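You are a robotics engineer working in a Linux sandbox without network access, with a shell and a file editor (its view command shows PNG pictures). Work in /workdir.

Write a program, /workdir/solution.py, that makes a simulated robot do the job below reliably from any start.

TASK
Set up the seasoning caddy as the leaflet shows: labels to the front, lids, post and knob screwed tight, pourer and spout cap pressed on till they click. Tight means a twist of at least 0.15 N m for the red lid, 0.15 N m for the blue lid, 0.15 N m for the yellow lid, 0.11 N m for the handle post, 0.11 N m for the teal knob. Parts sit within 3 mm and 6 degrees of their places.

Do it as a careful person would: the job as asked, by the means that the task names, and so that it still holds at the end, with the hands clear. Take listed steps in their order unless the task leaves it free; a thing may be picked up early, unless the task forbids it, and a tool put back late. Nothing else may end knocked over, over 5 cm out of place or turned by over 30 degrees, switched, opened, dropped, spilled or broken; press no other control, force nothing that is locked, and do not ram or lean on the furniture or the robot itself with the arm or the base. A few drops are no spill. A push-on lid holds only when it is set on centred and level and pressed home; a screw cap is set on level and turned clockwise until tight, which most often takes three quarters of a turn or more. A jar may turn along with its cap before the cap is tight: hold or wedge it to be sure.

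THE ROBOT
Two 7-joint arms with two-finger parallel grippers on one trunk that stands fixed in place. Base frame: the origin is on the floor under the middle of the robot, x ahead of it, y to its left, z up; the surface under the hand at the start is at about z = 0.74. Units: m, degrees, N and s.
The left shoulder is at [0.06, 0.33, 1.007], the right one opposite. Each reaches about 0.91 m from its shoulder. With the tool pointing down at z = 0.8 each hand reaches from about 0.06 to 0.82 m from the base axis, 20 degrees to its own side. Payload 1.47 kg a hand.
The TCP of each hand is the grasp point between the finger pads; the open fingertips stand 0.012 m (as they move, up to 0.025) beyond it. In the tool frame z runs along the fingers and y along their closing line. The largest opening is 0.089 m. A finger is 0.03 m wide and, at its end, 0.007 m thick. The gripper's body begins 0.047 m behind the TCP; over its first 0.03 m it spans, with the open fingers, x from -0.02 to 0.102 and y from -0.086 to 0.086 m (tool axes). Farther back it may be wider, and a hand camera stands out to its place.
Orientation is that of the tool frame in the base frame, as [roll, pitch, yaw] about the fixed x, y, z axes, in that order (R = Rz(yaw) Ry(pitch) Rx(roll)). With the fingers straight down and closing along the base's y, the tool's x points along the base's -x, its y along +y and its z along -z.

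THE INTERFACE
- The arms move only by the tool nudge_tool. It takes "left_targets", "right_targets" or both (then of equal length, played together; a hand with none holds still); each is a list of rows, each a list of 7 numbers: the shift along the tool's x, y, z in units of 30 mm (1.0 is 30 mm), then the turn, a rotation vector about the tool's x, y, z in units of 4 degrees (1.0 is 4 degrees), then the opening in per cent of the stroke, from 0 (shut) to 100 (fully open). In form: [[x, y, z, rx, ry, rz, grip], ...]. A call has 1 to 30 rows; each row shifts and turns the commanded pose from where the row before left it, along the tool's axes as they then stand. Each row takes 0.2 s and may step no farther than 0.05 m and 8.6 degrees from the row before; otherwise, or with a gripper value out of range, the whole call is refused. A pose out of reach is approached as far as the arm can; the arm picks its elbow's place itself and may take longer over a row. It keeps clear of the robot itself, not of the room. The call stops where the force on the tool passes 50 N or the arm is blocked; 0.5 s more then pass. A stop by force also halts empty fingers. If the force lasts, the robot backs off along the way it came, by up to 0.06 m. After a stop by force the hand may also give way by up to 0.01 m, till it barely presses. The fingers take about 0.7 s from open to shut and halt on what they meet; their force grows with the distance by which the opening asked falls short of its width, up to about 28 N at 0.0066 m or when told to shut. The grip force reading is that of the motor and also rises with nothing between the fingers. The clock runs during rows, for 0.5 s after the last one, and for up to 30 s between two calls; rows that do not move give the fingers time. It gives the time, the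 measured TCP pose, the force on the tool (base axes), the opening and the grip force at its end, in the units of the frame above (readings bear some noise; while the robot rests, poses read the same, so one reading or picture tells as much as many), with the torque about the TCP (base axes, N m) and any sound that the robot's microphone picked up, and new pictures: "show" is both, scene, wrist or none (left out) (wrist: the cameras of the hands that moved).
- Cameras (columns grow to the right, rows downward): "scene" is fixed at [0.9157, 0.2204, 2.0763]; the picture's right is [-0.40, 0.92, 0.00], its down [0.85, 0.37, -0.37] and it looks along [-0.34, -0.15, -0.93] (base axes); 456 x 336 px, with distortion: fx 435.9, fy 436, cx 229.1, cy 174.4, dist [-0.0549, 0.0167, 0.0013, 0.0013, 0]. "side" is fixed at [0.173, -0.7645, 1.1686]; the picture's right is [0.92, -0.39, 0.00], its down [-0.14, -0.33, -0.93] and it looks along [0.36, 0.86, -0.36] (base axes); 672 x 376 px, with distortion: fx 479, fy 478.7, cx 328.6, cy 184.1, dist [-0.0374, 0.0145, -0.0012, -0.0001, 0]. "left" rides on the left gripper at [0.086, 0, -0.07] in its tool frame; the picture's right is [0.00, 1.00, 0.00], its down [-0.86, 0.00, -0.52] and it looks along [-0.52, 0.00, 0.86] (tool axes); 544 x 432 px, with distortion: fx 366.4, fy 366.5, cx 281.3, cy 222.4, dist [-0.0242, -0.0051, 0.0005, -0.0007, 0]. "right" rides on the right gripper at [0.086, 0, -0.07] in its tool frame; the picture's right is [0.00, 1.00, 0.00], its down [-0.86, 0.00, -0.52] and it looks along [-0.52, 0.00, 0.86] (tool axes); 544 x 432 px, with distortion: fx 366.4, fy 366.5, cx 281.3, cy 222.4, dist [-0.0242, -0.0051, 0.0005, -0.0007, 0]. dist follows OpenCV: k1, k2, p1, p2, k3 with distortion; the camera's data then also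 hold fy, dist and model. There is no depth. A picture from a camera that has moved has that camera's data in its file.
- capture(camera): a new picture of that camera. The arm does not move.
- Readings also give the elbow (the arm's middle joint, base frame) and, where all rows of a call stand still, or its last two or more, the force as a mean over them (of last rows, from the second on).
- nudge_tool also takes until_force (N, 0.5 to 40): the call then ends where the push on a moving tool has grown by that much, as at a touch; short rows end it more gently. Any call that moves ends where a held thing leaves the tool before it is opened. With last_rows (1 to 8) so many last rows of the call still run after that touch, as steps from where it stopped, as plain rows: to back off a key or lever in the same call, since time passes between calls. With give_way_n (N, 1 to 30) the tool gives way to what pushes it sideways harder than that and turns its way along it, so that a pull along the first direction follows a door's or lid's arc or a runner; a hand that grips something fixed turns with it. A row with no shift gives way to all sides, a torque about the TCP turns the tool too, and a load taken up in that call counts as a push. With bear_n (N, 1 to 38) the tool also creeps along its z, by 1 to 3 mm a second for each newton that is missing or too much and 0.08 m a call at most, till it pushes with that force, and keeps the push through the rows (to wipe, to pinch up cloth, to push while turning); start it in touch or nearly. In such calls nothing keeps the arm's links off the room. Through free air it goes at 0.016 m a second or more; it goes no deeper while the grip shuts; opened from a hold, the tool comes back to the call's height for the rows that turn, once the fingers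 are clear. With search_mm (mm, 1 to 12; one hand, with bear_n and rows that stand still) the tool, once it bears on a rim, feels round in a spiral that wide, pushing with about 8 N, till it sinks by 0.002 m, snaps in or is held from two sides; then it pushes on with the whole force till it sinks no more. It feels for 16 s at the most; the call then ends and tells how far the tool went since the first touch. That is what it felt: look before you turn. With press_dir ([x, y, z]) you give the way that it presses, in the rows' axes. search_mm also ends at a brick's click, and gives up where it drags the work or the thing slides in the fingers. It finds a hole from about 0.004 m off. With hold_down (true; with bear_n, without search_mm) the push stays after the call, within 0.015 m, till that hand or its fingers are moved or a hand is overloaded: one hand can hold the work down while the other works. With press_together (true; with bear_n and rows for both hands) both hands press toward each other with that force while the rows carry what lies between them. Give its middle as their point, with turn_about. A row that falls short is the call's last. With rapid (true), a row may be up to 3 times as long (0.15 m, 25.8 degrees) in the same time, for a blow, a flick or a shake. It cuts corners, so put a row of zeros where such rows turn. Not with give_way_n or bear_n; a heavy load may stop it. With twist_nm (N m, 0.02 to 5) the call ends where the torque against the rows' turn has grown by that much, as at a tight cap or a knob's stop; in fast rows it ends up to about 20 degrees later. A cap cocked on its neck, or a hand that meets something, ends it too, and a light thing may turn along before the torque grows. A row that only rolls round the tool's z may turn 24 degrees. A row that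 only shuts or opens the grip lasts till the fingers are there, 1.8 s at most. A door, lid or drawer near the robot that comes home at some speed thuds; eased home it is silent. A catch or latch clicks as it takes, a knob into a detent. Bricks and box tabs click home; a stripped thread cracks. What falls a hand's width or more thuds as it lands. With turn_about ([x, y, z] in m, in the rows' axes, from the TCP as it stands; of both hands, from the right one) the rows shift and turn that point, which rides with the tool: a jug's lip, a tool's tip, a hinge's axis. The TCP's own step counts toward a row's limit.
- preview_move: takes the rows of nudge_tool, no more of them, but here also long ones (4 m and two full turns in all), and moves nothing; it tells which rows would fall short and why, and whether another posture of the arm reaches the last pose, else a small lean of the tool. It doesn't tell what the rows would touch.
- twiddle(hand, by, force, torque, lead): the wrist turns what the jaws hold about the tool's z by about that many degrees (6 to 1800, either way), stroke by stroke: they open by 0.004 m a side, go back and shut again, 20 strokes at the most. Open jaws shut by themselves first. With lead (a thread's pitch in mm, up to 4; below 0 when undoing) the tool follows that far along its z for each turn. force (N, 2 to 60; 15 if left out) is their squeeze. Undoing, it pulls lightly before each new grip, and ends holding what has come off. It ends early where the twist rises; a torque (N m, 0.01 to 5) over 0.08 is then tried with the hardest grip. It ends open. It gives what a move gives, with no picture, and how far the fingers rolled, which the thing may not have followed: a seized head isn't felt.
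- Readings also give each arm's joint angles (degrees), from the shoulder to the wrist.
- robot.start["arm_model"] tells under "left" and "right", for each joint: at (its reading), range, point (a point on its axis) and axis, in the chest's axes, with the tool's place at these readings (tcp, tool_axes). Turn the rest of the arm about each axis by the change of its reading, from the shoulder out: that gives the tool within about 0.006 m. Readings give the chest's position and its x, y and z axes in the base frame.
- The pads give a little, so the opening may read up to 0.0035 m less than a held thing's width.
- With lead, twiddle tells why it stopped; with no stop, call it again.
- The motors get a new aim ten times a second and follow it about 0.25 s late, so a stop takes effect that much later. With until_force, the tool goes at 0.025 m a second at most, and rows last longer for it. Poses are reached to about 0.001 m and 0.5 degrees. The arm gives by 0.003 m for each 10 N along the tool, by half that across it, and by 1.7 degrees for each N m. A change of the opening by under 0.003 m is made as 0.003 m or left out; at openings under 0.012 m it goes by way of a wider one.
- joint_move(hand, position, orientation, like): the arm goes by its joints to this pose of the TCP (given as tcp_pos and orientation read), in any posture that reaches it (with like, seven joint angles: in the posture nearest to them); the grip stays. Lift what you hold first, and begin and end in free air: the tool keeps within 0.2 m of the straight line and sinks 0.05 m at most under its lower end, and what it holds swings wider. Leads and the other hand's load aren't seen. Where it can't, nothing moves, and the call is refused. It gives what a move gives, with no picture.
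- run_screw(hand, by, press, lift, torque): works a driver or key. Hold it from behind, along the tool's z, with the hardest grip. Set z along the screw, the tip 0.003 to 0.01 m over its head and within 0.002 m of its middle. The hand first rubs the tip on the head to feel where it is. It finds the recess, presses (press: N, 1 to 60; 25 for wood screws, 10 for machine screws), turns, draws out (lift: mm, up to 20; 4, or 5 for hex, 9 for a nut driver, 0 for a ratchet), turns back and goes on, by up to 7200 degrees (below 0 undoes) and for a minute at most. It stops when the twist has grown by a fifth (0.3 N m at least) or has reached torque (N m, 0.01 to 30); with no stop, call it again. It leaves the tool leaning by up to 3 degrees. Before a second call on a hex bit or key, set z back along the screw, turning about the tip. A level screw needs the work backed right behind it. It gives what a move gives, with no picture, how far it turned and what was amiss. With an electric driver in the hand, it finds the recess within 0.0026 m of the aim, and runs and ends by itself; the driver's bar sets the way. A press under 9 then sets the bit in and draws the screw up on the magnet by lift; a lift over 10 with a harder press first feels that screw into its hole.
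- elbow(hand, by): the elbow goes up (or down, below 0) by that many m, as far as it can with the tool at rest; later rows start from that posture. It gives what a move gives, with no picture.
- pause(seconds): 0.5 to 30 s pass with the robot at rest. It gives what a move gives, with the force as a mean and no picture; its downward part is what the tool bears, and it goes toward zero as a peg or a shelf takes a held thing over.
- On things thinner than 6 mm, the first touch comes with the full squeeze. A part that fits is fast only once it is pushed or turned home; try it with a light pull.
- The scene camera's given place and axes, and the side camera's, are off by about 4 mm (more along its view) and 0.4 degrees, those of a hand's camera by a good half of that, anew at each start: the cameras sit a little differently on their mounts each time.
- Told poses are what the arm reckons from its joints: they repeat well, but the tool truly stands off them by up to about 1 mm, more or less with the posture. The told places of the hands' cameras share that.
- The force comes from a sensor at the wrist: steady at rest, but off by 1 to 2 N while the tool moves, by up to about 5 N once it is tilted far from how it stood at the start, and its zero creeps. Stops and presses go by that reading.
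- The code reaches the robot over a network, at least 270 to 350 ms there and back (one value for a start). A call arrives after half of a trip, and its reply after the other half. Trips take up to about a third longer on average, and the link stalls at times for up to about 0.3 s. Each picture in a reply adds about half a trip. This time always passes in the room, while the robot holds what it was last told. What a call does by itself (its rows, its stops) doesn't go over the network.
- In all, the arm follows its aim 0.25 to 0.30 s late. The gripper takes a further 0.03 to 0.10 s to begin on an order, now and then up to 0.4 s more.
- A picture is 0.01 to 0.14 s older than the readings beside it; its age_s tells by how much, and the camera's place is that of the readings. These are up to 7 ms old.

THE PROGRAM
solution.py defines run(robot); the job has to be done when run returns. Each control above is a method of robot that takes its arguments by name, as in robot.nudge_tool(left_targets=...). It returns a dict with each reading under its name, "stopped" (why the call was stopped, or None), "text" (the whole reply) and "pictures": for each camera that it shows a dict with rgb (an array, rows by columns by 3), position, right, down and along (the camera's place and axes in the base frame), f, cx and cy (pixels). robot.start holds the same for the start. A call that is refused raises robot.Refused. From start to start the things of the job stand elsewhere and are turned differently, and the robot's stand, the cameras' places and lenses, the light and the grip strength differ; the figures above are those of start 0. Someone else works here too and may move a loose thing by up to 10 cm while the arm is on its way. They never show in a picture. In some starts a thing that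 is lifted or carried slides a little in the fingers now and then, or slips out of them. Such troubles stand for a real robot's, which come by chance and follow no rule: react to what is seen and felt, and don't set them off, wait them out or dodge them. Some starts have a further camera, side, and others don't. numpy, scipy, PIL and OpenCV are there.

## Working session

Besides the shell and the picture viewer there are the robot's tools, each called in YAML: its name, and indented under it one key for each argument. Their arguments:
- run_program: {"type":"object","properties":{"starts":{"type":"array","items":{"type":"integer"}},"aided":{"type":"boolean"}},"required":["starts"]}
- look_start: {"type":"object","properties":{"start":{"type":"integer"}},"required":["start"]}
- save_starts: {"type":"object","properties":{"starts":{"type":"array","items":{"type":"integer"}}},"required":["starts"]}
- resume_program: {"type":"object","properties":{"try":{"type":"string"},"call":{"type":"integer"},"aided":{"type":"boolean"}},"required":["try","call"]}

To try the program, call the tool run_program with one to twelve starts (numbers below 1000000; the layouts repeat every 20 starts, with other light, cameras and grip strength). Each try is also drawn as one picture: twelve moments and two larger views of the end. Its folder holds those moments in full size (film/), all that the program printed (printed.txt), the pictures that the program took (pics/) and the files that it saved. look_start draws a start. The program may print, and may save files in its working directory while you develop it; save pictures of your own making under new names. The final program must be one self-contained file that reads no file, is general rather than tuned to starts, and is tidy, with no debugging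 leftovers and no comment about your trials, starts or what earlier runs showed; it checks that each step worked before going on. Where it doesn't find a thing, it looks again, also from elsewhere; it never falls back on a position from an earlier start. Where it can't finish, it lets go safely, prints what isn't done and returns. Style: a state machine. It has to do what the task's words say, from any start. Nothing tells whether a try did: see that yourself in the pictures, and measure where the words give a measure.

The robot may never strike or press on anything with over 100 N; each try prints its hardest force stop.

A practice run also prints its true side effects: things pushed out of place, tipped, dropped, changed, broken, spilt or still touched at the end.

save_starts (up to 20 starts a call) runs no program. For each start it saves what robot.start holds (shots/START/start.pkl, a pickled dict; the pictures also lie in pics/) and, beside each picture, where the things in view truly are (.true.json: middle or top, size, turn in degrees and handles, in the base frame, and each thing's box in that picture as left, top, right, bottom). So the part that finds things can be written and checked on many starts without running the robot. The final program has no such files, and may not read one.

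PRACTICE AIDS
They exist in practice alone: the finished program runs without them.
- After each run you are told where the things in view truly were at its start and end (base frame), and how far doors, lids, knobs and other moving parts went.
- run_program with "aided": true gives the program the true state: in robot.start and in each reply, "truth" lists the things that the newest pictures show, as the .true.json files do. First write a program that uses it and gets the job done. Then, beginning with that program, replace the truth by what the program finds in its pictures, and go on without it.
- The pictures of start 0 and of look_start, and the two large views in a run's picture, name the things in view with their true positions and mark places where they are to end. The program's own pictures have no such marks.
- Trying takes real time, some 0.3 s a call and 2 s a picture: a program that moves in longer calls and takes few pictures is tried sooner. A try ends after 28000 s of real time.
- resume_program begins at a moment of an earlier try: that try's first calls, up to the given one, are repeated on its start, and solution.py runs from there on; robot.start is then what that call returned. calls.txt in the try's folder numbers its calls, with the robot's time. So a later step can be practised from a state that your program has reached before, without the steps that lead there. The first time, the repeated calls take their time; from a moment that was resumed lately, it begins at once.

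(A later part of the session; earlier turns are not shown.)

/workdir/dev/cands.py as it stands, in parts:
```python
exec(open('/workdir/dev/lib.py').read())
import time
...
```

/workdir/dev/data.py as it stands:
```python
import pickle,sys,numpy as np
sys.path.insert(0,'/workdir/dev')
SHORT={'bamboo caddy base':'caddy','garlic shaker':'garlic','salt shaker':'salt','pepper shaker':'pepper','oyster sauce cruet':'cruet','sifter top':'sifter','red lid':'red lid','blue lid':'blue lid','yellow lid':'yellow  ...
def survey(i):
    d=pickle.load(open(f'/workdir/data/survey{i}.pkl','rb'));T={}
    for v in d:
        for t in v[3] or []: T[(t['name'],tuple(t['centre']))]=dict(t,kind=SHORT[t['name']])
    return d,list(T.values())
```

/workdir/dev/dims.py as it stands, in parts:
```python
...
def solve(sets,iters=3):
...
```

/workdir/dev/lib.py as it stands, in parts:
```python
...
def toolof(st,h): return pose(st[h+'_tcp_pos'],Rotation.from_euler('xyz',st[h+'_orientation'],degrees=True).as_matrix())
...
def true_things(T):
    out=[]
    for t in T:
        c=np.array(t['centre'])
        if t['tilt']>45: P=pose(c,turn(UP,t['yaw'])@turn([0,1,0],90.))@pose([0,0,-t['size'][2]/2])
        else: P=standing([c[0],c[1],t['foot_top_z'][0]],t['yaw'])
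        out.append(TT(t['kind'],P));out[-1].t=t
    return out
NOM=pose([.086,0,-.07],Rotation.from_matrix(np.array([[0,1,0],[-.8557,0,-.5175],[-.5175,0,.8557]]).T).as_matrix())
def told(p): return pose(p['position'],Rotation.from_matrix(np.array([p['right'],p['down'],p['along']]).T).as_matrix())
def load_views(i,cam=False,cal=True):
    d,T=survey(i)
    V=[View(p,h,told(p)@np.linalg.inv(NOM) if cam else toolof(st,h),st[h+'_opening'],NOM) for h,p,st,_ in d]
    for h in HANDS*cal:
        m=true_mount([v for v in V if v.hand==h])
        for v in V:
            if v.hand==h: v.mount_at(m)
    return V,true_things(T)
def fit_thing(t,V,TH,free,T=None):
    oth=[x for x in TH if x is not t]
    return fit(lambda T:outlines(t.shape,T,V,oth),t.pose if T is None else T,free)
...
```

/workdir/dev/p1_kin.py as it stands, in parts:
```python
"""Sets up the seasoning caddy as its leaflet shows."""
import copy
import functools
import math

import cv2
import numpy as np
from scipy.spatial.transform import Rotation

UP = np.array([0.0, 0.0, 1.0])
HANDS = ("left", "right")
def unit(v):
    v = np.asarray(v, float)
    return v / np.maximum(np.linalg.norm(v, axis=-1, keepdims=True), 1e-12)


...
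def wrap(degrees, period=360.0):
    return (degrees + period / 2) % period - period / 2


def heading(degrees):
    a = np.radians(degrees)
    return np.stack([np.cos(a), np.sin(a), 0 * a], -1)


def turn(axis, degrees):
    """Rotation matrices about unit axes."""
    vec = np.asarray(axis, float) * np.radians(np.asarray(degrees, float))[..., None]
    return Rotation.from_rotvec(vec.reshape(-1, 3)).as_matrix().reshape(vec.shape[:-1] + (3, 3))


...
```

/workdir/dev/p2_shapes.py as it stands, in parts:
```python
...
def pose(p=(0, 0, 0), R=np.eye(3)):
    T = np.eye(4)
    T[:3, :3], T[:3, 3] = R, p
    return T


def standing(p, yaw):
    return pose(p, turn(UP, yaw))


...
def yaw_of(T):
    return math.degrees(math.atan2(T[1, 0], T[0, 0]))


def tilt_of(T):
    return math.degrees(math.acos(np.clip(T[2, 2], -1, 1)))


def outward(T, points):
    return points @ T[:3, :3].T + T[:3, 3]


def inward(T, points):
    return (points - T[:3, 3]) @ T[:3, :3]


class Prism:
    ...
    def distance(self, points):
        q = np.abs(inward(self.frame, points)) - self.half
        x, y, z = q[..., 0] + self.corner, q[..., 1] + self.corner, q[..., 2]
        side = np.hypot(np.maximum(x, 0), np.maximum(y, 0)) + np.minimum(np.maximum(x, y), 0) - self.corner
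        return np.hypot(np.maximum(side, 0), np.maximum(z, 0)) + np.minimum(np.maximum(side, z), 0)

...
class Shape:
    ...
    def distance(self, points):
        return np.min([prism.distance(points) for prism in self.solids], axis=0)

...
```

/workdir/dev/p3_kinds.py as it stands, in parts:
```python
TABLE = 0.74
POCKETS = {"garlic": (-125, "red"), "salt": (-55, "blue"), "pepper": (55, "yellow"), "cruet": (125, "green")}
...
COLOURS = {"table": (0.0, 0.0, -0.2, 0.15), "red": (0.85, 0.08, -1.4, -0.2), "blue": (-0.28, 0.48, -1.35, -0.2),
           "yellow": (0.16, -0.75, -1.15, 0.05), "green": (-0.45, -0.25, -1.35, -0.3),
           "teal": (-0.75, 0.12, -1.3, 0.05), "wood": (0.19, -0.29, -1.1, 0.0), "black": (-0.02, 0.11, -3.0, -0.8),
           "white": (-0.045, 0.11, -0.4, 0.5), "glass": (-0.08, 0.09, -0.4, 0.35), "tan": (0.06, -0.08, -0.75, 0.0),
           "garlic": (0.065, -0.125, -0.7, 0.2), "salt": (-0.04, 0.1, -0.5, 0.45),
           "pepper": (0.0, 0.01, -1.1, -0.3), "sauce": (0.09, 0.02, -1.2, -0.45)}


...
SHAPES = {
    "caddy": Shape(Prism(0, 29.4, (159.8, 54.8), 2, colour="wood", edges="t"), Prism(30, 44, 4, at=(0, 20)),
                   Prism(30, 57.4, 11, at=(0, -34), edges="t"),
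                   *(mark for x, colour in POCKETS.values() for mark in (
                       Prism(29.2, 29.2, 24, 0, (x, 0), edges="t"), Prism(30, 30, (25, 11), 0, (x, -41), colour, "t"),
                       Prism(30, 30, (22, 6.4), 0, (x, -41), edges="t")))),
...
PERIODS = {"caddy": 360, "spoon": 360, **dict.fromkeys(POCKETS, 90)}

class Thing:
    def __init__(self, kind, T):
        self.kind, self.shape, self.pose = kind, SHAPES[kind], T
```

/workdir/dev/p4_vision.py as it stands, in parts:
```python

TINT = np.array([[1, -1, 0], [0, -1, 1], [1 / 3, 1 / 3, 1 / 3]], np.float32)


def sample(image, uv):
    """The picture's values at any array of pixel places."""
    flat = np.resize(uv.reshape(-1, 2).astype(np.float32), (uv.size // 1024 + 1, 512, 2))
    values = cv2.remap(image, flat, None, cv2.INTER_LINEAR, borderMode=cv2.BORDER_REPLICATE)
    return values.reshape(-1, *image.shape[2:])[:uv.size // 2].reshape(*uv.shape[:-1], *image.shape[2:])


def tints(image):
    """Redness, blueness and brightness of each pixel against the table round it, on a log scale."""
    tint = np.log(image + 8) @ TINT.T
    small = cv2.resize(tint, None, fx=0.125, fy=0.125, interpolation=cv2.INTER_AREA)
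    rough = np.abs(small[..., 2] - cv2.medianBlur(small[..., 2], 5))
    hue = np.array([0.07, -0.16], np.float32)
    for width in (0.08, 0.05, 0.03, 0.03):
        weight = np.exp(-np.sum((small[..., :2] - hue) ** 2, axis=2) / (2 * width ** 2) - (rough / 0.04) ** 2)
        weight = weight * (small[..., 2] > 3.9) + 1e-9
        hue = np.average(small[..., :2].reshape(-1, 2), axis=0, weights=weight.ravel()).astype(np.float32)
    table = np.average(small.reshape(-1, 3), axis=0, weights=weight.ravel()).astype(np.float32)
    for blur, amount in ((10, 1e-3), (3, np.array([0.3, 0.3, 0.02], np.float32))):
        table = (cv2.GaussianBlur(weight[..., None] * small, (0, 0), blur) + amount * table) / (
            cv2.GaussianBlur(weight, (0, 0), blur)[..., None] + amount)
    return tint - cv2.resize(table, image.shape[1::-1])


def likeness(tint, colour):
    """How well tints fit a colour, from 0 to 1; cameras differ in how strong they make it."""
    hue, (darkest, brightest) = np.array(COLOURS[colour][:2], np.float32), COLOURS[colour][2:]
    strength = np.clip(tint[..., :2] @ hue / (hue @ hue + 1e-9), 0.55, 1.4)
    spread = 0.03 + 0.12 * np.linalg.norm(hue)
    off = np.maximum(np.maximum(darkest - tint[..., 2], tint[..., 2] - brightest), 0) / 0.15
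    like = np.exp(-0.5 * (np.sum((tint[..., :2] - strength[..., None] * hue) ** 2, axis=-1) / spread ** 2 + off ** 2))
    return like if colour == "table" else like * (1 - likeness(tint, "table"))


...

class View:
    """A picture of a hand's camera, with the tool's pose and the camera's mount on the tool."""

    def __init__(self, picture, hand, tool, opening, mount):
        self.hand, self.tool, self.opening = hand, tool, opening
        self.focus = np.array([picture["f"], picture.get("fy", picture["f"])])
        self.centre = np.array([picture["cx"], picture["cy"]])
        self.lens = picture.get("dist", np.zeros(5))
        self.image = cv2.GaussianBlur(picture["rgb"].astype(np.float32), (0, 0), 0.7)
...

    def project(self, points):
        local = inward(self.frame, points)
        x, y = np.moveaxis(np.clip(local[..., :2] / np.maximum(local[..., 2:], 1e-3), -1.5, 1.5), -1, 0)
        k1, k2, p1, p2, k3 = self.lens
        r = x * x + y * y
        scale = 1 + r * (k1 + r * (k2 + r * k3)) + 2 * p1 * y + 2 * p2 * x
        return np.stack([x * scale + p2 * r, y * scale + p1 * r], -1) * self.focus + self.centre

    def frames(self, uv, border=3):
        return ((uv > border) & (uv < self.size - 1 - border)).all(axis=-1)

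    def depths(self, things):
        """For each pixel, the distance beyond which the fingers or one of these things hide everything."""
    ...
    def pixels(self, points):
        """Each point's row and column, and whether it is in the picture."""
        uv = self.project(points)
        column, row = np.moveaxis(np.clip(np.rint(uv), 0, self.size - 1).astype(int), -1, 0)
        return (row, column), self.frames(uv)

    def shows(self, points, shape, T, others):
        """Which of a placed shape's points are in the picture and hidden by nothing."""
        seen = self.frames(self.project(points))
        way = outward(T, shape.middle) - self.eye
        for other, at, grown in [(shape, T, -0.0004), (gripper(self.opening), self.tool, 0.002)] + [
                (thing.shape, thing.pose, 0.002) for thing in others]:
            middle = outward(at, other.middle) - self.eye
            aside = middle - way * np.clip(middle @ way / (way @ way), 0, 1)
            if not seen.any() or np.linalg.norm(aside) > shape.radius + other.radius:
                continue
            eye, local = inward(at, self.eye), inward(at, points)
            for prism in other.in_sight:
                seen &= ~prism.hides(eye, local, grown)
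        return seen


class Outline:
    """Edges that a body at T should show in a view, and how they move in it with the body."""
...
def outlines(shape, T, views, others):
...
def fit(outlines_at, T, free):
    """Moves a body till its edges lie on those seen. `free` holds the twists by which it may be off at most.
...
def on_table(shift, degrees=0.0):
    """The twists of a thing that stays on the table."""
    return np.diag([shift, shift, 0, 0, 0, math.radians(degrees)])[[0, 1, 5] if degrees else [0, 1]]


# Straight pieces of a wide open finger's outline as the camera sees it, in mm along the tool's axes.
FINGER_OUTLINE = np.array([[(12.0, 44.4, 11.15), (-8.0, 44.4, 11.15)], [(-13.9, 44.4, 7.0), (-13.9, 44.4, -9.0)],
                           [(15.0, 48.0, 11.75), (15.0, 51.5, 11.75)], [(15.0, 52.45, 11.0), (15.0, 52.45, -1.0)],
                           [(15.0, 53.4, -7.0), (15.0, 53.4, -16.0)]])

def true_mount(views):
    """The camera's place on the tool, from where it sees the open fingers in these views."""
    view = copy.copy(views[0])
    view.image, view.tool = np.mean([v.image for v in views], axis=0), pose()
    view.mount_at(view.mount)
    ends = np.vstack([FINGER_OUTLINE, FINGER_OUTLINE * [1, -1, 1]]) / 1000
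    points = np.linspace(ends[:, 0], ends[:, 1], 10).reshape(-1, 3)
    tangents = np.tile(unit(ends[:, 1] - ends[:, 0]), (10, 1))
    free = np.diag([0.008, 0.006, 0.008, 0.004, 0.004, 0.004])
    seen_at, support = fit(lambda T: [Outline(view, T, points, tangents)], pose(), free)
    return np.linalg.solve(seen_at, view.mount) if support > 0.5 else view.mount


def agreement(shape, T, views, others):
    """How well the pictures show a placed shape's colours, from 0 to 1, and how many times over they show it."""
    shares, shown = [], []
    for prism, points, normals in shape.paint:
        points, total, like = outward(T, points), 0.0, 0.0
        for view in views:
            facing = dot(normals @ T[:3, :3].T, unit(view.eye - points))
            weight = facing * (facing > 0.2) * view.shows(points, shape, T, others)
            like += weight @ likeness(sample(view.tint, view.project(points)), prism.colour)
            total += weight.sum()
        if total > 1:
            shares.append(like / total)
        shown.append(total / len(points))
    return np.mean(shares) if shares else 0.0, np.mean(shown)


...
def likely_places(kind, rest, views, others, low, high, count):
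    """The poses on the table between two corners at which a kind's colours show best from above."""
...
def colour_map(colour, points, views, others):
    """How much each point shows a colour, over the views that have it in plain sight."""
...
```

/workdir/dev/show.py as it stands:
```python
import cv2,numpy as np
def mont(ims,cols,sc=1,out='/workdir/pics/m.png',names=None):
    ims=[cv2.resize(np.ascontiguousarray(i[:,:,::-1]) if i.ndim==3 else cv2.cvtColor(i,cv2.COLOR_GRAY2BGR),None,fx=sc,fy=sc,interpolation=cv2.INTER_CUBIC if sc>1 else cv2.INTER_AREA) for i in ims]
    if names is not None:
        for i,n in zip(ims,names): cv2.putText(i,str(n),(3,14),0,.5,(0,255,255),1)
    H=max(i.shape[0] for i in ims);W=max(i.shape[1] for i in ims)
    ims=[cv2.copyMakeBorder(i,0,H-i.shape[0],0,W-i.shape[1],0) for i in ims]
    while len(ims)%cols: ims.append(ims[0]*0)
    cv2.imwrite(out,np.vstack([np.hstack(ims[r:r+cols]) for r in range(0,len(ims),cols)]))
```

```bash
cd /workdir && export OMP_NUM_THREADS=1 OPENBLAS_NUM_THREADS=1
python3 - <<'E'
s=open('dev/p1_kin.py').read()
s=s.replace("import functools\nimport math\n","import functools\nimport itertools\nimport math\n").replace("from scipy.spatial.transform import Rotation\n","from scipy import ndimage\nfrom scipy.spatial.transform import Rotation\n")
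open('dev/p1_kin.py','w').write(s)
s=open('dev/p3_kinds.py').read()
s=s.replace('''"pepper": (0.0, 0.01, -1.1, -0.3), "sauce": (0.09, 0.02, -1.2, -0.45)}
''','''"pepper": (-0.02, 0.04, -1.1, -0.3), "sauce": (0.09, 0.02, -1.2, -0.45)}
# What each shaker's contents look like through its mouth, on the same scales.
CONTENTS = {"garlic": (0.04, -0.06, -0.39), "salt": (-0.06, 0.13, -0.18), "pepper": (-0.04, 0.08, -0.65)}
''')
s=s[:s.index("class Thing")]+'''def resting(kind, lean=0.0):
    """A kind's pose on the table, upright or leaning over by that many degrees."""
    shape, R = SHAPES[kind], turn([0, 1, 0], lean)
    in_block = 0.005 * (kind == "spoon" and lean == 0)
    return pose([*-(R @ shape.middle)[:2], TABLE + in_block - (shape.wire @ R[2]).min()], R)


class Thing:
    def __init__(self, kind, T):
        self.kind, self.shape, self.pose = kind, SHAPES[kind], T
        self.mounted = False
        # For each side of a bottle: how clearly a label showed on it, and how squarely it was seen.
        self.labels, self.sights = np.zeros(4), np.zeros(4)

    @property
    def middle(self):
        return outward(self.pose, self.shape.middle)

    def overlaps(self, other):
        return self.shape.gap(self.pose, other.shape, other.pose, 0.005) < -0.003 or np.linalg.norm(
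            self.middle - other.middle) < 0.015
'''
open('dev/p3_kinds.py','w').write(s)
E
cat > dev/p5_scene.py <<'E'


def sight(kind, T, views, others, free):
    """Fits a kind to the pictures near a pose. Gives the pose, and how well they bear it out, from 0 to 1."""
    shape = SHAPES[kind]
    T, support = fit(lambda at: outlines(shape, at, views, others), T, free)
    return T, math.sqrt(support * agreement(shape, T, views, others)[0])


def sightings(kind, leans, views, others, low, high, count):
    """The things of a kind that the pictures may show between two corners, each with a score."""
    turns = {**dict.fromkeys(POCKETS, (0, 30, 60)), "spoon": (0, 180)}.get(kind, (0,))
    for lean in leans:
        free = on_table(0.007, 3 if kind == "caddy" else 17 * (kind in PERIODS or lean % 180 > 0))
        for likely, T in likely_places(kind, resting(kind, lean), views, others, low, high, count):
            T, score = max((sight(kind, T @ standing([0, 0, 0], yaw), views, others, free)
                            for yaw in (turns if lean == 0 else (0,))), key=lambda found: found[1])
            yield (likely * score ** 2) ** (1 / 3), Thing(kind, T)


def contents_misfit(shaker, kind, views, others):
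    """How far what shows in a shaker's mouth is from what that kind holds."""
    points = outward(shaker.pose, 0.008 * heading(np.arange(0.0, 360.0, 30.0)) + 0.0858 * UP)
    tint, total = np.zeros(3), 1e-9
    for view in views:
        weight = view.shows(points, shaker.shape, shaker.pose, others) * unit(view.eye - points)[:, 2] ** 4
        tint, total = tint + weight @ sample(view.tint, view.project(points)), total + weight.sum()
    return np.sum(((tint / total - CONTENTS[kind]) / [0.03, 0.03, 0.1]) ** 2)


def side_of(bottle, number):
    """The middle of where a label would be on one of a bottle's sides, with y into the bottle."""
    return bottle.pose @ standing([0, 0, 0], 90 * number) @ pose([0, -0.0229, 0.043])


def read_label(bottle, views, others):
    """Notes on which of a bottle's sides the two coloured bars of its label show."""
    across, up = np.meshgrid(np.linspace(-0.011, 0.011, 6), np.linspace(-0.016, 0.016, 17))
    shade = np.r_[unit(COLOURS[POCKETS[bottle.kind][1]][:2]), -0.4]
    for number, view in itertools.product(range(4), views):
        side = side_of(bottle, number)
        points = outward(side, np.stack([across, 0 * up, up], -1))
        facing = -unit(inward(side, view.eye))[1]
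        if facing > 0.2 and view.shows(points.reshape(-1, 3), bottle.shape, bottle.pose, others).mean() > 0.95:
            rows = (sample(view.tint, view.project(points)) @ shade).mean(axis=1)
            bars = min(rows[:5].max(), rows[-5:].max()) - rows[5:-5].min()
            bottle.labels[number] = max(bottle.labels[number], bars)
            bottle.sights[number] = max(bottle.sights[number], facing)


def label_side(bottle):
    """The number of the side that bears the label, or None if that isn't certain yet."""
    second, first = np.sort(bottle.labels)[-2:]
    if first > 0.05 + 2 * second:
        return int(bottle.labels.argmax())
    open_sides = np.flatnonzero((bottle.sights < 0.4) | (bottle.labels > 0.04))
    return int(open_sides[0]) if len(open_sides) == 1 else None


class Scene:
    """What is known of the table: its front edge, the wall, the job's things and the relief of all else."""

    CELL = 0.01
    AXES = np.arange(0.1, 0.95, CELL), np.arange(-0.65, 0.75, CELL), TABLE + np.arange(CELL / 2, 0.28, CELL)
    VOXELS = np.stack(np.meshgrid(*AXES, indexing="ij"), -1)

    def __init__(self, wall):
        self.front, self.wall = self.AXES[0][0], wall
        self.things, self.decoys = [], []
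        self.relief = np.full(self.VOXELS.shape[:2], self.VOXELS.shape[2])
        self.carve([])

    def of(self, kind):
        return [thing for thing in self.things if thing.kind == kind]

    def without(self, *things):
        return [thing for thing in self.things if thing not in things]

    def measure_table(self, views):
        """Finds the table's front edge, and its left one, along which the wall stands."""
        xs, ys = np.arange(0.1, 0.75, 0.002), np.arange(-0.3, 0.75, 0.002)
        table = colour_map("table", np.stack(np.broadcast_arrays(xs[:, None], ys, TABLE), -1), views, [])
        rise = np.convolve(np.median(table[:, ys < 0.4], axis=1), [1, 1, 1, 0, -1, -1, -1], "same")
        self.front = xs[np.argmax(rise * (xs < 0.45))]
        fall = np.convolve(table[xs > self.front].mean(axis=0), [-1, -1, -1, 0, 1, 1, 1], "same") * (ys > 0.35)
        if fall.max() > 0.4:
            self.wall = ys[fall.argmax()]

    def carve(self, views):
        """Lowers the relief to where these views see the table, or one of the job's things, through it."""
        for view in views:
            standing_there = np.arange(self.VOXELS.shape[2]) < self.relief[..., None]
            points = self.VOXELS[standing_there]
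            at, inside = view.pixels(points)
            depth, table = view.depths(self.things)[at], cv2.medianBlur(view.likeness("table"), 5)[at] > 0.4
            standing_there[standing_there] = ~(inside & np.where(
                np.isfinite(depth), np.linalg.norm(points - view.eye, axis=1) < depth, table))
            self.relief = np.cumprod(standing_there, axis=2).sum(axis=2)
        for thing in self.things:
            self.relief[thing.shape.distance(inward(thing.pose, self.VOXELS[:, :, 0])) < 0.01] = 0
        # What stands out of the relief is either low or leans back, as the leaflet does.
        height = self.relief * (self.AXES[0] > self.front + self.CELL)[:, None] * (self.AXES[1] < self.wall - self.CELL)
        for i in range(1, len(height)):
            height[i] = np.minimum(height[i], np.maximum(height[i - 1] + 2, 7))
        empty = np.arange(self.VOXELS.shape[2] + 10) >= height[..., None]
        self.room = (ndimage.distance_transform_edt(empty) - 0.5) * self.CELL

    def relief_gap(self, points):
        cells = (points - self.VOXELS[0, 0, 0]) / self.CELL
        return ndimage.map_coordinates(self.room, cells.T, order=1, mode="nearest")

    def gap(self, shape, T, others, within):
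        """The distance from a placed shape to the wall, the relief and these things, or `within` if larger."""
        points = outward(T, shape.wire)
        gap = min(within, self.wall - points[:, 1].max(), self.relief_gap(points).min())
        for thing in others:
            gap = shape.gap(T, thing.shape, thing.pose, gap)
        return gap

    def find(self, kinds, views, low, high, toppled=False):
        """Looks for these things between two corners of the table, and gives those that it finds."""
        low, high = np.maximum(low, [self.front - 0.01, -0.5]), np.minimum(high, [0.8, self.wall - 0.01])
        missing, found = list(kinds), []
        for needed in (0.4, 0.36, 0.2):
            sought = ["caddy"] if "caddy" in missing and needed == 0.4 else missing
            spare = [kind for kind in CONTENTS if kind in missing]
            pool = [sighting for kind in set(sought) for sighting in sightings(
                kind, (0, 90) if toppled or kind == "cap" else (0,), views, self.things + self.decoys, low, high,
                sought.count(kind) + 2)]
            for score, thing in sorted(pool, key=lambda sighting: -sighting[0]):
                wanted = thing.kind if thing.kind in missing or thing.kind not in spare else next(
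                    (kind for kind in spare if kind in missing), None)
                if score > needed and wanted in missing and not any(map(thing.overlaps, self.things + self.decoys)):
                    missing.remove(wanted)
                    found.append(thing)
                    self.things.append(thing)
        self.name_shakers([t for t in found if t.kind in CONTENTS], [k for k in kinds if k in CONTENTS], views)
        return found

    def name_shakers(self, shakers, kinds, views):
        misfits = {(shaker, kind): contents_misfit(shaker, kind, views, self.without(shaker))
                   for shaker in shakers for kind in kinds}
        names = min(itertools.permutations(kinds, len(shakers)), key=lambda order: sum(
            misfits[pair] for pair in zip(shakers, order)))
        for shaker, kind in zip(shakers, names):
            shaker.kind, shaker.shape = kind, SHAPES[kind]
E
cat > dev/tfind.py <<'E'
exec(open('/workdir/dev/lib.py').read())
import time
KINDS=list(SHAPES)+['sifter']*2
for s in map(int,sys.argv[1:]):
    V,TH=load_views(s);t0=time.time()
    S=Scene(.46);S.measure_table(V);F=S.find(KINDS,V,(0,-1),(1,1));t1=time.time();o=[]
    for t in F:
        t.pose,sc=sight(t.kind,t.pose,V,S.without(t),on_table(.003,6*(t.kind in PERIODS or tilt_of(t.pose)>45)))
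        if t.kind in POCKETS: read_label(t,V,S.without(t))
        m=min((x for x in TH if x.kind==t.kind),key=lambda x:np.linalg.norm(outward(x.pose,x.shape.middle)-t.middle))
        e=np.linalg.norm(outward(m.pose,m.shape.middle)-t.middle)*1e3
        dy=wrap(yaw_of(t.pose)-yaw_of(m.pose),PERIODS.get(t.kind,1))
        if e>4 or abs(dy)>5 or abs(tilt_of(t.pose)-tilt_of(m.pose))>10 or sc<.35: o.append('%s e%.0f dy%.0f sc%.2f'%(t.kind,e,dy,sc))
        if t.kind in POCKETS:
            k=label_side(t)
            if k is None: o.append(t.kind[0]+'?')
            elif abs(wrap(yaw_of(t.pose)+90*k-yaw_of(m.pose)))>30: o.append('WRONG LABEL %s %s %s'%(t.kind,t.labels,t.sights))
    S.carve(V)
    print(s,len(F),'front %.3f wall %.3f'%(S.front,S.wall),'%.0fs %.1fs'%(t1-t0,time.time()-t1),o,flush=True)
    pickle.dump((S.front,S.wall,S.relief,[(t.kind,t.pose) for t in F]),open(f'/workdir/data/scene{s}.pkl','wb'))
E
(python3 dev/tfind.py 0 1 2 3 4 5 6 7 8 9 > /tmp/o1 2>&1 & python3 dev/tfind.py 10 11 12 13 14 15 16 17 18 19 > /tmp/o2 2>&1; wait); cat /tmp/o1 /tmp/o2
```

```text
0 16 front 0.346 wall 0.486 22s 2.7s []
1 16 front 0.248 wall 0.486 25s 2.1s ['s?', 'p?', 'c?']
2 16 front 0.346 wall 0.488 20s 2.4s ['p?', 'c?']
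3 16 front 0.248 wall 0.534 23s 2.0s ['spoon e3 dy6 sc0.61', 'g?']
4 16 front 0.298 wall 0.536 26s 2.6s ['s?', 'post e5 dy0 sc0.46', 'spoon e1 dy-6 sc0.50']
5 16 front 0.346 wall 0.584 23s 2.2s []
6 16 front 0.346 wall 0.486 23s 1.9s ['s?', 'c?', 'spoon e1 dy-68 sc0.42']
7 16 front 0.298 wall 0.486 26s 3.0s ['g?', 's?', 'cap e2 dy0 sc0.43', 'p?', 'cruet e1 dy5 sc0.39']
8 16 front 0.200 wall 0.538 24s 2.0s ['s?', 'g?', 'p?']
9 16 front 0.198 wall 0.534 25s 2.1s ['g?', 'p?', 'c?']
10 16 front 0.198 wall 0.486 29s 2.4s ['spoon e1 dy150 sc0.53', 'p?', 'c?']
11 16 front 0.200 wall 0.536 26s 2.0s ['g?', 'cap e5 dy-0 sc0.54', 'red lid e4 dy0 sc0.51', 'pourer e5 dy0 sc0.48', 'c?']
12 16 front 0.248 wall 0.536 27s 5.0s ['salt e2 dy-11 sc0.47', 'g?', 'p?']
13 16 front 0.198 wall 0.536 24s 2.3s ['spoon e1 dy-9 sc0.56']
14 16 front 0.198 wall 0.536 25s 3.2s ['cap e3 dy0 sc0.58', 'p?', 'c?']
15 16 front 0.246 wall 0.486 24s 3.0s ['g?', 'spoon e1 dy-7 sc0.53']
16 16 front 0.198 wall 0.486 26s 1.9s ['spoon e2 dy9 sc0.52', 'p?', 'c?']
17 16 front 0.346 wall 0.748 28s 2.0s ['p?']
18 16 front 0.296 wall 0.586 21s 2.3s ['spoon e1 dy-14 sc0.51', 'p?', 'c?']
19 16 front 0.198 wall 0.586 22s 1.9s ['s?', 'spoon e1 dy-143 sc0.46']
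```

```bash
cd /workdir && export OMP_NUM_THREADS=1 OPENBLAS_NUM_THREADS=1 && cat > /tmp/a.py <<'E'
exec(open('/workdir/dev/lib.py').read())
ims=[]
for s in (17,12,7):
    V,TH=load_views(s)
    xs,ys=np.arange(0.25,0.75,0.002),np.arange(0.3,0.75,0.002)
    g=np.stack(np.broadcast_arrays(xs[:,None],ys,TABLE),-1)
    for v in (V[-5],V[-1],V[-4]):
        ims.append(sample(v.image,v.project(g)).clip(0,255).astype(np.uint8)[::-1,::-1]*v.frames(v.project(g))[::-1,::-1,None])
    ims.append((colour_map('table',g,V,[])*255).astype(np.uint8)[::-1,::-1])
    print([(t.kind,t.pose[:2,3].round(3),t.t['yaw']) for t in TH if t.pose[1,3]>.42])
    g=np.stack(np.broadcast_arrays(np.arange(.5,.7,.002)[:,None],np.arange(.47,.60,.003),TABLE),-1)
    for v in (V[-5],V[-1],V[-4]): print(v.eye.round(2),sample(v.image,v.project(g)).mean((0,2)).astype(int))
mont(ims,4,1.3)
E
python3 /tmp/a.py
```

```text
[('salt', array([0.41, 0.45]), -28.0)]
[0.5  0.22 1.12] [ 75  75  74  74  71  64  55  56  63  71  80  86  89  90  91  93  95  96  96  97  97  98  99  99 100 101 101 102 102 103 103 103 104 105 105 106 106 106 107 107 107 108
 108 108]
[0.47 0.29 1.16] [116 115 114 113 112 111 109 108 108 107 107 107 107 107 107 107 107 106 106 106 106 106 106 106 106 105 105 105 105 105 105 105 105 104 104 104 104 104 104 104 104 103
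 103 103]
[0.62 0.27 1.16] [ 95  94  93  92  89  81  66  68  76  87  97 102 105 107 108 109 110 111 112 113 113 114 115 115 116 117 118 119 119 119 120 121 121 122 122 123 123 123 124 124 124 124
 125 125]
[('garlic', array([0.44, 0.51]), -111.0), ('sifter', array([0.33, 0.49]), 82.0), ('cruet', array([0.5 , 0.43]), 101.0)]
[0.5  0.22 1.12] [ 97  98  98  99  99 100 100 101 102 102 103 102 100  98  98  97  97  96  95  91  87  75  66  68  74  82  89  94  98 101 103 106 108 109 111 111 112 113 114 116 117 118
 119 120]
[0.47 0.3  1.16] [120 119 120 120 121 121 121 121 121 121 120 120 120 120 120 120 120 120 120 120 119 119 119 119 119 119 119 119 119 119 119 119 119 119 119 119 119 118 118 118 118 118
 118 118]
[0.62 0.27 1.16] [110 111 113 114 115 117 118 119 120 120 121 122 122 121 119 117 115 114 113 112 111 108 102  82  73  80  89 101 110 114 117 119 120 121 121 122 123 124 124 125 126 127
 127 128]
[('salt', array([0.44, 0.44]), -166.0)]
[0.5  0.22 1.12] [ 89  87  86  86  83  80  64  56  62  77  96 108 114 118 120 122 124 125 126 126 127 128 129 131 131 133 133 135 136 137 138 139 140 140 141 142 143 143 143 144 144 145
 145 146]
[0.47 0.29 1.16] [124 122 121 121 120 120 119 119 119 119 119 118 118 118 118 118 118 118 117 117 117 117 117 117 117 116 116 116 116 116 116 115 115 115 115 115 115 114 114 114 114 114
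 114 113]
[0.62 0.27 1.16] [110 109 108 107 105 101  88  69  77  94 117 131 137 141 142 144 144 146 147 149 151 153 155 157 159 161 162 164 165 165 167 168 168 169 170 170 170 171 171 171 172 172
 172 172]
```

View /workdir/pics/m.png

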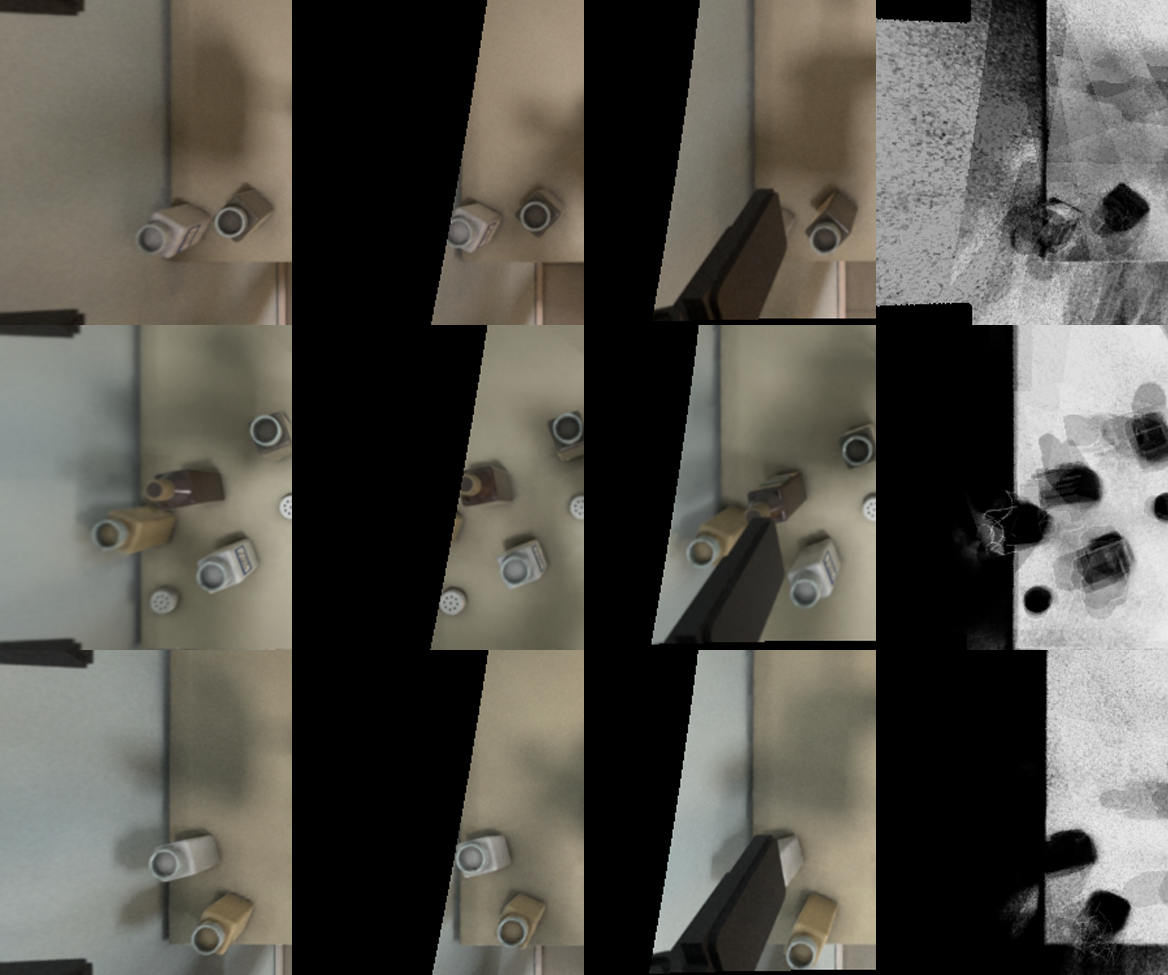

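```bash
cd /workdir && export OMP_NUM_THREADS=1 OPENBLAS_NUM_THREADS=1 && python3 - <<'E'
s=open('dev/p4_vision.py').read()
old=s[s.index("def tints(image):"):s.index("def likeness")]
new='''def table_in(image, hue, widths):
    """The table's hue in a picture, sought from a guess, with a coarse map of tints and of where it shows."""
    small = cv2.resize(np.log(image + 8) @ TINT.T, None, fx=0.125, fy=0.125, interpolation=cv2.INTER_AREA)
    rough = np.abs(small[..., 2] - cv2.medianBlur(small[..., 2], 5))
    for width in widths:
        weight = np.exp(-np.sum((small[..., :2] - hue) ** 2, axis=2) / (2 * width ** 2) - (rough / 0.04) ** 2)
        weight = np.float32(weight * (small[..., 2] > 3.9) + 1e-9)
        hue = np.average(small[..., :2].reshape(-1, 2), axis=0, weights=weight.ravel())
    return hue, small, weight


def tints(image, hue):
    """Redness, blueness and brightness of each pixel against the table round it, on a log scale."""
    _, small, weight = table_in(image, hue, (0.03,))
    table = np.r_[hue, np.average(small[..., 2], weights=weight)]
    for blur, amount in ((10, [0.02, 0.02, 1e-3]), (3, [0.3, 0.3, 0.02])):
        table = (cv2.GaussianBlur(weight[..., None] * small, (0, 0), blur) + amount * table) / (
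            cv2.GaussianBlur(weight, (0, 0), blur)[..., None] + amount)
    return np.log(image + 8) @ TINT.T - cv2.resize(np.float32(table), image.shape[1::-1])


'''
s=s.replace(old,new)
old=s[s.index("class View:"):s.index("    def project(self")]
new='''class Camera:
    """What is known of a hand's camera: its mount on the tool, and the hue that it gives the table."""

    def __init__(self, mount):
        self.mount, self.hue = mount, np.array([0.07, -0.16])

    def calibrate(self, views):
        """Takes both from views over the table with the fingers wide open."""
        self.hue = np.median([table_in(view.image, self.hue, (0.08, 0.05, 0.03, 0.03))[0] for view in views], axis=0)
        view = View(views[0].picture, pose(), views[0].opening, self)
        view.image = np.mean([view.image for view in views], axis=0)
        ends = np.vstack([FINGER_OUTLINE, FINGER_OUTLINE * [1, -1, 1]]) / 1000
        points = np.linspace(ends[:, 0], ends[:, 1], 10).reshape(-1, 3)
        tangents = np.tile(unit(ends[:, 1] - ends[:, 0]), (10, 1))
        free = np.diag([0.008, 0.006, 0.008, 0.004, 0.004, 0.004])
        seen_at, support = fit(lambda T: [Outline(view, T, points, tangents)], pose(), free)
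        if support > 0.5:
            self.mount = np.linalg.solve(seen_at, self.mount)
        return [View(view.picture, view.tool, view.opening, self) for view in views]


class View:
    """A picture of a hand's camera, with the tool's pose and the fingers' opening."""

    def __init__(self, picture, tool, opening, camera):
        self.picture, self.tool, self.opening = picture, tool, opening
        self.frame = tool @ camera.mount
        self.eye = self.frame[:3, 3]
        self.focus = np.array([picture["f"], picture.get("fy", picture["f"])])
        self.centre = np.array([picture["cx"], picture["cy"]])
        self.lens = picture.get("dist", np.zeros(5))
        self.image = cv2.GaussianBlur(picture["rgb"].astype(np.float32), (0, 0), 0.7)
        self.size = np.array(self.image.shape[1::-1])
        self.tint = tints(self.image, camera.hue)
        self.likeness = functools.lru_cache(maxsize=2)(functools.partial(likeness, self.tint))
        self.drawn = None, None

'''
s=s.replace(old,new)
old=s[s.index("# Straight pieces of a wide"):s.index("def agreement")]
fo=old[:old.index("def true_mount")].rstrip()+"\n"
s=s.replace(old,"")
s=s.replace("np.float32)\n\n\ndef sample","np.float32)\n"+fo+"\n\ndef sample",1)
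open('dev/p4_vision.py','w').write(s)
s=open('dev/p1_kin.py').read().replace("import copy\n","");open('dev/p1_kin.py','w').write(s)
s=open('dev/lib.py').read()
old=s[s.index("def load_views"):s.index("def fit_thing")]
s=s.replace(old,'''def load_views(i):
    d,T=survey(i);V=[]
    for h in HANDS[::-1]:
        c=Camera(NOM);W=c.calibrate([View(p,toolof(st,h),st[h+'_opening'],c) for g,p,st,_ in d if g==h])
        for v in W: v.hand=h
        V+=W
    return V,true_things(T)
''')
open('dev/lib.py','w').write(s)
s=open('dev/p5_scene.py').read()
old=s[s.index("        xs, ys = np.arange(0.1, 0.75"):s.index("    def carve")]
s=s.replace(old,'''        xs, ys = np.arange(0.15, 0.75, 0.002), np.arange(-0.3, 0.7, 0.002)
        points = np.stack(np.broadcast_arrays(xs[:, None], ys, TABLE), -1)
        total, count = 0.0, 1e-6
        for view in views:
            at, seen = view.plainly_shows(points, [])
            total, count = total + seen[..., None] * view.tint[at], count + seen[..., None]
        top = total / count
        self.front = first_step(xs[xs < 0.45][::-1], top[xs < 0.45][::-1, ys < 0.4], self.front)
        self.wall = first_step(ys[ys > 0.38], top[xs > self.front][:, ys > 0.38].swapaxes(0, 1), self.wall)

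''')
s=s.replace('''class Scene:''','''def first_step(places, tint, otherwise):
    """The first of these places, one for each row of a map, at which the tint changes all along the row."""
    change = ndimage.uniform_filter1d(tint[3:] - tint[:-3], 15, axis=1)
    steps = np.median(np.linalg.norm(change, axis=2), axis=1)
    print(np.round(np.r_[steps[:max(1,np.argmax(steps>.06)-5)].max(),steps[np.argmax(steps>.06):][:5].max()],3),end=' ')
    first = np.argmax(steps > 0.06)
    return places[first + steps[first:first + 5].argmax():][1:3].mean() if steps[first] > 0.06 else otherwise


class Scene:''')
open('dev/p5_scene.py','w').write(s)
s=open('dev/p4_vision.py').read()
s=s.replace('''    def shows(self''','''    def plainly_shows(self, points, things):
        """Each point's pixel, and whether the point lies before the fingers and all of these things."""
        at, inside = self.pixels(points)
        return at, inside & (self.depths(things)[at] > np.linalg.norm(points - self.eye, axis=-1))

    def shows(self''')
s=s.replace('''        at, inside = view.pixels(points)
        free = inside & (view.depths(others)[at] > np.linalg.norm(points - view.eye, axis=-1))
''','''        at, free = view.plainly_shows(points, others)
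''')
open('dev/p4_vision.py','w').write(s)
E
(python3 dev/tfind.py 0 1 2 3 4 5 6 7 8 9 > /tmp/o1 2>&1 & python3 dev/tfind.py 10 11 12 13 14 15 16 17 18 19 > /tmp/o2 2>&1; wait); cat /tmp/o1 /tmp/o2 | cut -c1-150
```

```text
[0.03 0.79] [0.03 0.35] 0 16 front 0.347 wall 0.487 19s 2.7s ['pepper e203 dy-16 sc0.33', 'p?', 'salt e235 dy-43 sc0.44', 's?']
[0.05 0.08] [0.03 0.35] 1 14 front 0.439 wall 0.487 31s 2.8s ['sifter e215 dy0 sc0.43', 'yellow lid e479 dy0 sc0.37', 'pepper e327 dy12 sc0.18', 'p?',
[0.01 0.47] [0.04 0.38] 2 16 front 0.345 wall 0.489 21s 1.8s ['p?', 'spoon e2 dy-47 sc0.41', 'c?']
[0.04 0.53] [0.03 0.29] 3 16 front 0.247 wall 0.535 26s 2.1s ['spoon e3 dy6 sc0.61', 's?', 'g?']
[0.04 0.07] [0.04 0.3 ] 4 16 front 0.405 wall 0.537 22s 2.2s ['s?', 'post e5 dy0 sc0.46', 'cap e376 dy0 sc0.23']
[0.04 0.1 ] [0.04 0.28] 5 16 front 0.417 wall 0.585 27s 4.3s ['spoon e0 dy154 sc0.49', 'cruet e1 dy8 sc0.40']
[0.04 0.77] [0.04 0.32] 6 16 front 0.347 wall 0.487 22s 1.9s ['s?', 'c?', 'spoon e1 dy-40 sc0.46']
[0.05 0.49] [0.03 0.32] 7 16 front 0.297 wall 0.487 28s 2.1s ['g?', 's?', 'cap e3 dy-0 sc0.38', 'p?']
[0.05 1.58] [0.03 0.24] 8 16 front 0.199 wall 0.539 25s 2.7s ['s?', 'spoon e2 dy-6 sc0.59', 'g?', 'p?']
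[0.06 1.68] [0.03 0.3 ] 9 16 front 0.197 wall 0.535 23s 2.2s ['g?', 'p?', 'c?']
[0.04 0.07] [0.04 0.38] 10 16 front 0.267 wall 0.487 25s 2.3s ['spoon e1 dy150 sc0.53', 'p?', 'c?']
[0.04 1.05] [0.03 0.33] 11 16 front 0.197 wall 0.537 26s 2.1s ['g?', 'cap e5 dy-0 sc0.54', 'red lid e4 dy0 sc0.51', 'pourer e5 dy0 sc0.47', 'c?']
[0.04 0.63] [0.03 0.19] 12 16 front 0.247 wall 0.537 25s 2.1s ['salt e2 dy-10 sc0.47', 'g?', 'p?']
[0.04 0.08] [0.03 0.22] 13 11 front 0.427 wall 0.537 32s 3.0s ['salt e2 dy-5 sc0.50', 'sifter e294 dy0 sc0.40', 'sifter e298 dy0 sc0.38', 'sifter e295
[0.04 1.45] [0.03 0.3 ] 14 16 front 0.197 wall 0.537 30s 2.6s ['cap e3 dy0 sc0.58', 'p?', 'c?']
[0.03 0.86] [0.04 0.33] 15 16 front 0.247 wall 0.487 23s 2.0s ['g?', 'spoon e2 dy139 sc0.40', 'cruet e0 dy5 sc0.41']
[0.04 1.51] [0.03 0.3 ] 16 16 front 0.197 wall 0.485 23s 2.2s ['spoon e2 dy8 sc0.52', 'p?', 'c?']
[0.05 0.62] [0.03 0.28] 17 16 front 0.347 wall 0.485 25s 2.0s ['p?']
[0.05 0.67] [0.04 0.39] 18 16 front 0.297 wall 0.587 23s 2.2s ['p?', 'c?']
[0.07 0.11] [0.04 0.32] 19 11 front 0.439 wall 0.587 30s 1.7s ['sifter e460 dy0 sc0.44', 'sifter e259 dy0 sc0.36', 'sifter e285 dy0 sc0.37', 'salt e44
```

```bash
cd /workdir && export OMP_NUM_THREADS=1 OPENBLAS_NUM_THREADS=1 && python3 - <<'E'
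s=open('dev/p5_scene.py').read()
s=s.replace("def first_step(places, tint, otherwise):","def first_step(places, tint, size, otherwise):")
s=''.join(l for l in s.splitlines(True) if 'print(np.round' not in l)
s=s.replace("steps > 0.06","steps > size").replace("steps[first] > 0.06","steps[first] > size").replace("ys < 0.4], self.front","ys < 0.4], 0.22, self.front").replace("swapaxes(0, 1), self.wall","swapaxes(0, 1), 0.09, self.wall")
open('dev/p5_scene.py','w').write(s)
E
cat > /tmp/a.py <<'E'
exec(open('/workdir/dev/lib.py').read())
V,TH=load_views(0)
for kind in CONTENTS:
    for sc,t in sightings(kind,(0,),V,[x for x in TH if x.kind=='caddy'],(.34,-.5),(.8,.477),4):
        T,sup=fit(lambda T:outlines(t.shape,T,V,[]),t.pose,on_table(.002))
        print(kind,t.middle[:2],'sc %.2f sup %.2f'%(sc,sup),np.array(agreement(t.shape,t.pose,V,[])),'%.1f'%contents_misfit(t,kind,V,[]))
ims=[]
for s in (0,17,10,6,13,7):
  V,TH=load_views(s)
  for k in ('pepper',):
    t=[t for t in TH if t.kind==k][0]
    W=sorted([v for v in V if v.shows(outward(t.pose,np.array([[0,0,.086]])),t.shape,t.pose,[])[0]],key=lambda v:-unit(v.eye-t.pose[:3,3])[2])
    for v in (W[0],W[-1]):
        c=v.project(outward(t.pose,t.shape.middle))
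        ims+=[cv2.getRectSubPix(a,(130,130),tuple(map(float,c))).clip(0,255).astype(np.uint8) for a in (v.image,np.float32(v.likeness('pepper')*255),np.float32(v.likeness('glass')*255))]
mont(ims,12,.95)
E
python3 /tmp/a.py
```

```text
garlic [0.4  0.26] sc 0.49 sup 0.29 [0.75 4.75] 2.2
garlic [0.44 0.27] sc 0.17 sup 0.12 [0.28 5.04] 6.9
garlic [ 0.5  -0.35] sc 0.20 sup 0.16 [0.28 1.75] 17.4
garlic [0.5  0.42] sc 0.25 sup 0.29 [0.36 2.44] 39.0
salt [0.53 0.22] sc 0.47 sup 0.35 [0.8 3.8] 0.6
salt [0.76 0.24] sc 0.37 sup 0.27 [0.7  0.75] 11.4
salt [0.77 0.16] sc 0.30 sup 0.19 [0.68 0.71] 8.9
salt [0.74 0.23] sc 0.26 sup 0.14 [0.51 1.14] 21.3
pepper [0.5  0.42] sc 0.35 sup 0.30 [0.55 2.48] 1.3
pepper [ 0.43 -0.49] sc 0.23 sup 0.17 [0.37 0.63] 9.5
pepper [ 0.49 -0.49] sc 0.21 sup 0.15 [0.37 0.65] 7.1
pepper [0.41 0.26] sc 0.24 sup 0.28 [0.29 4.76] 46.8
```

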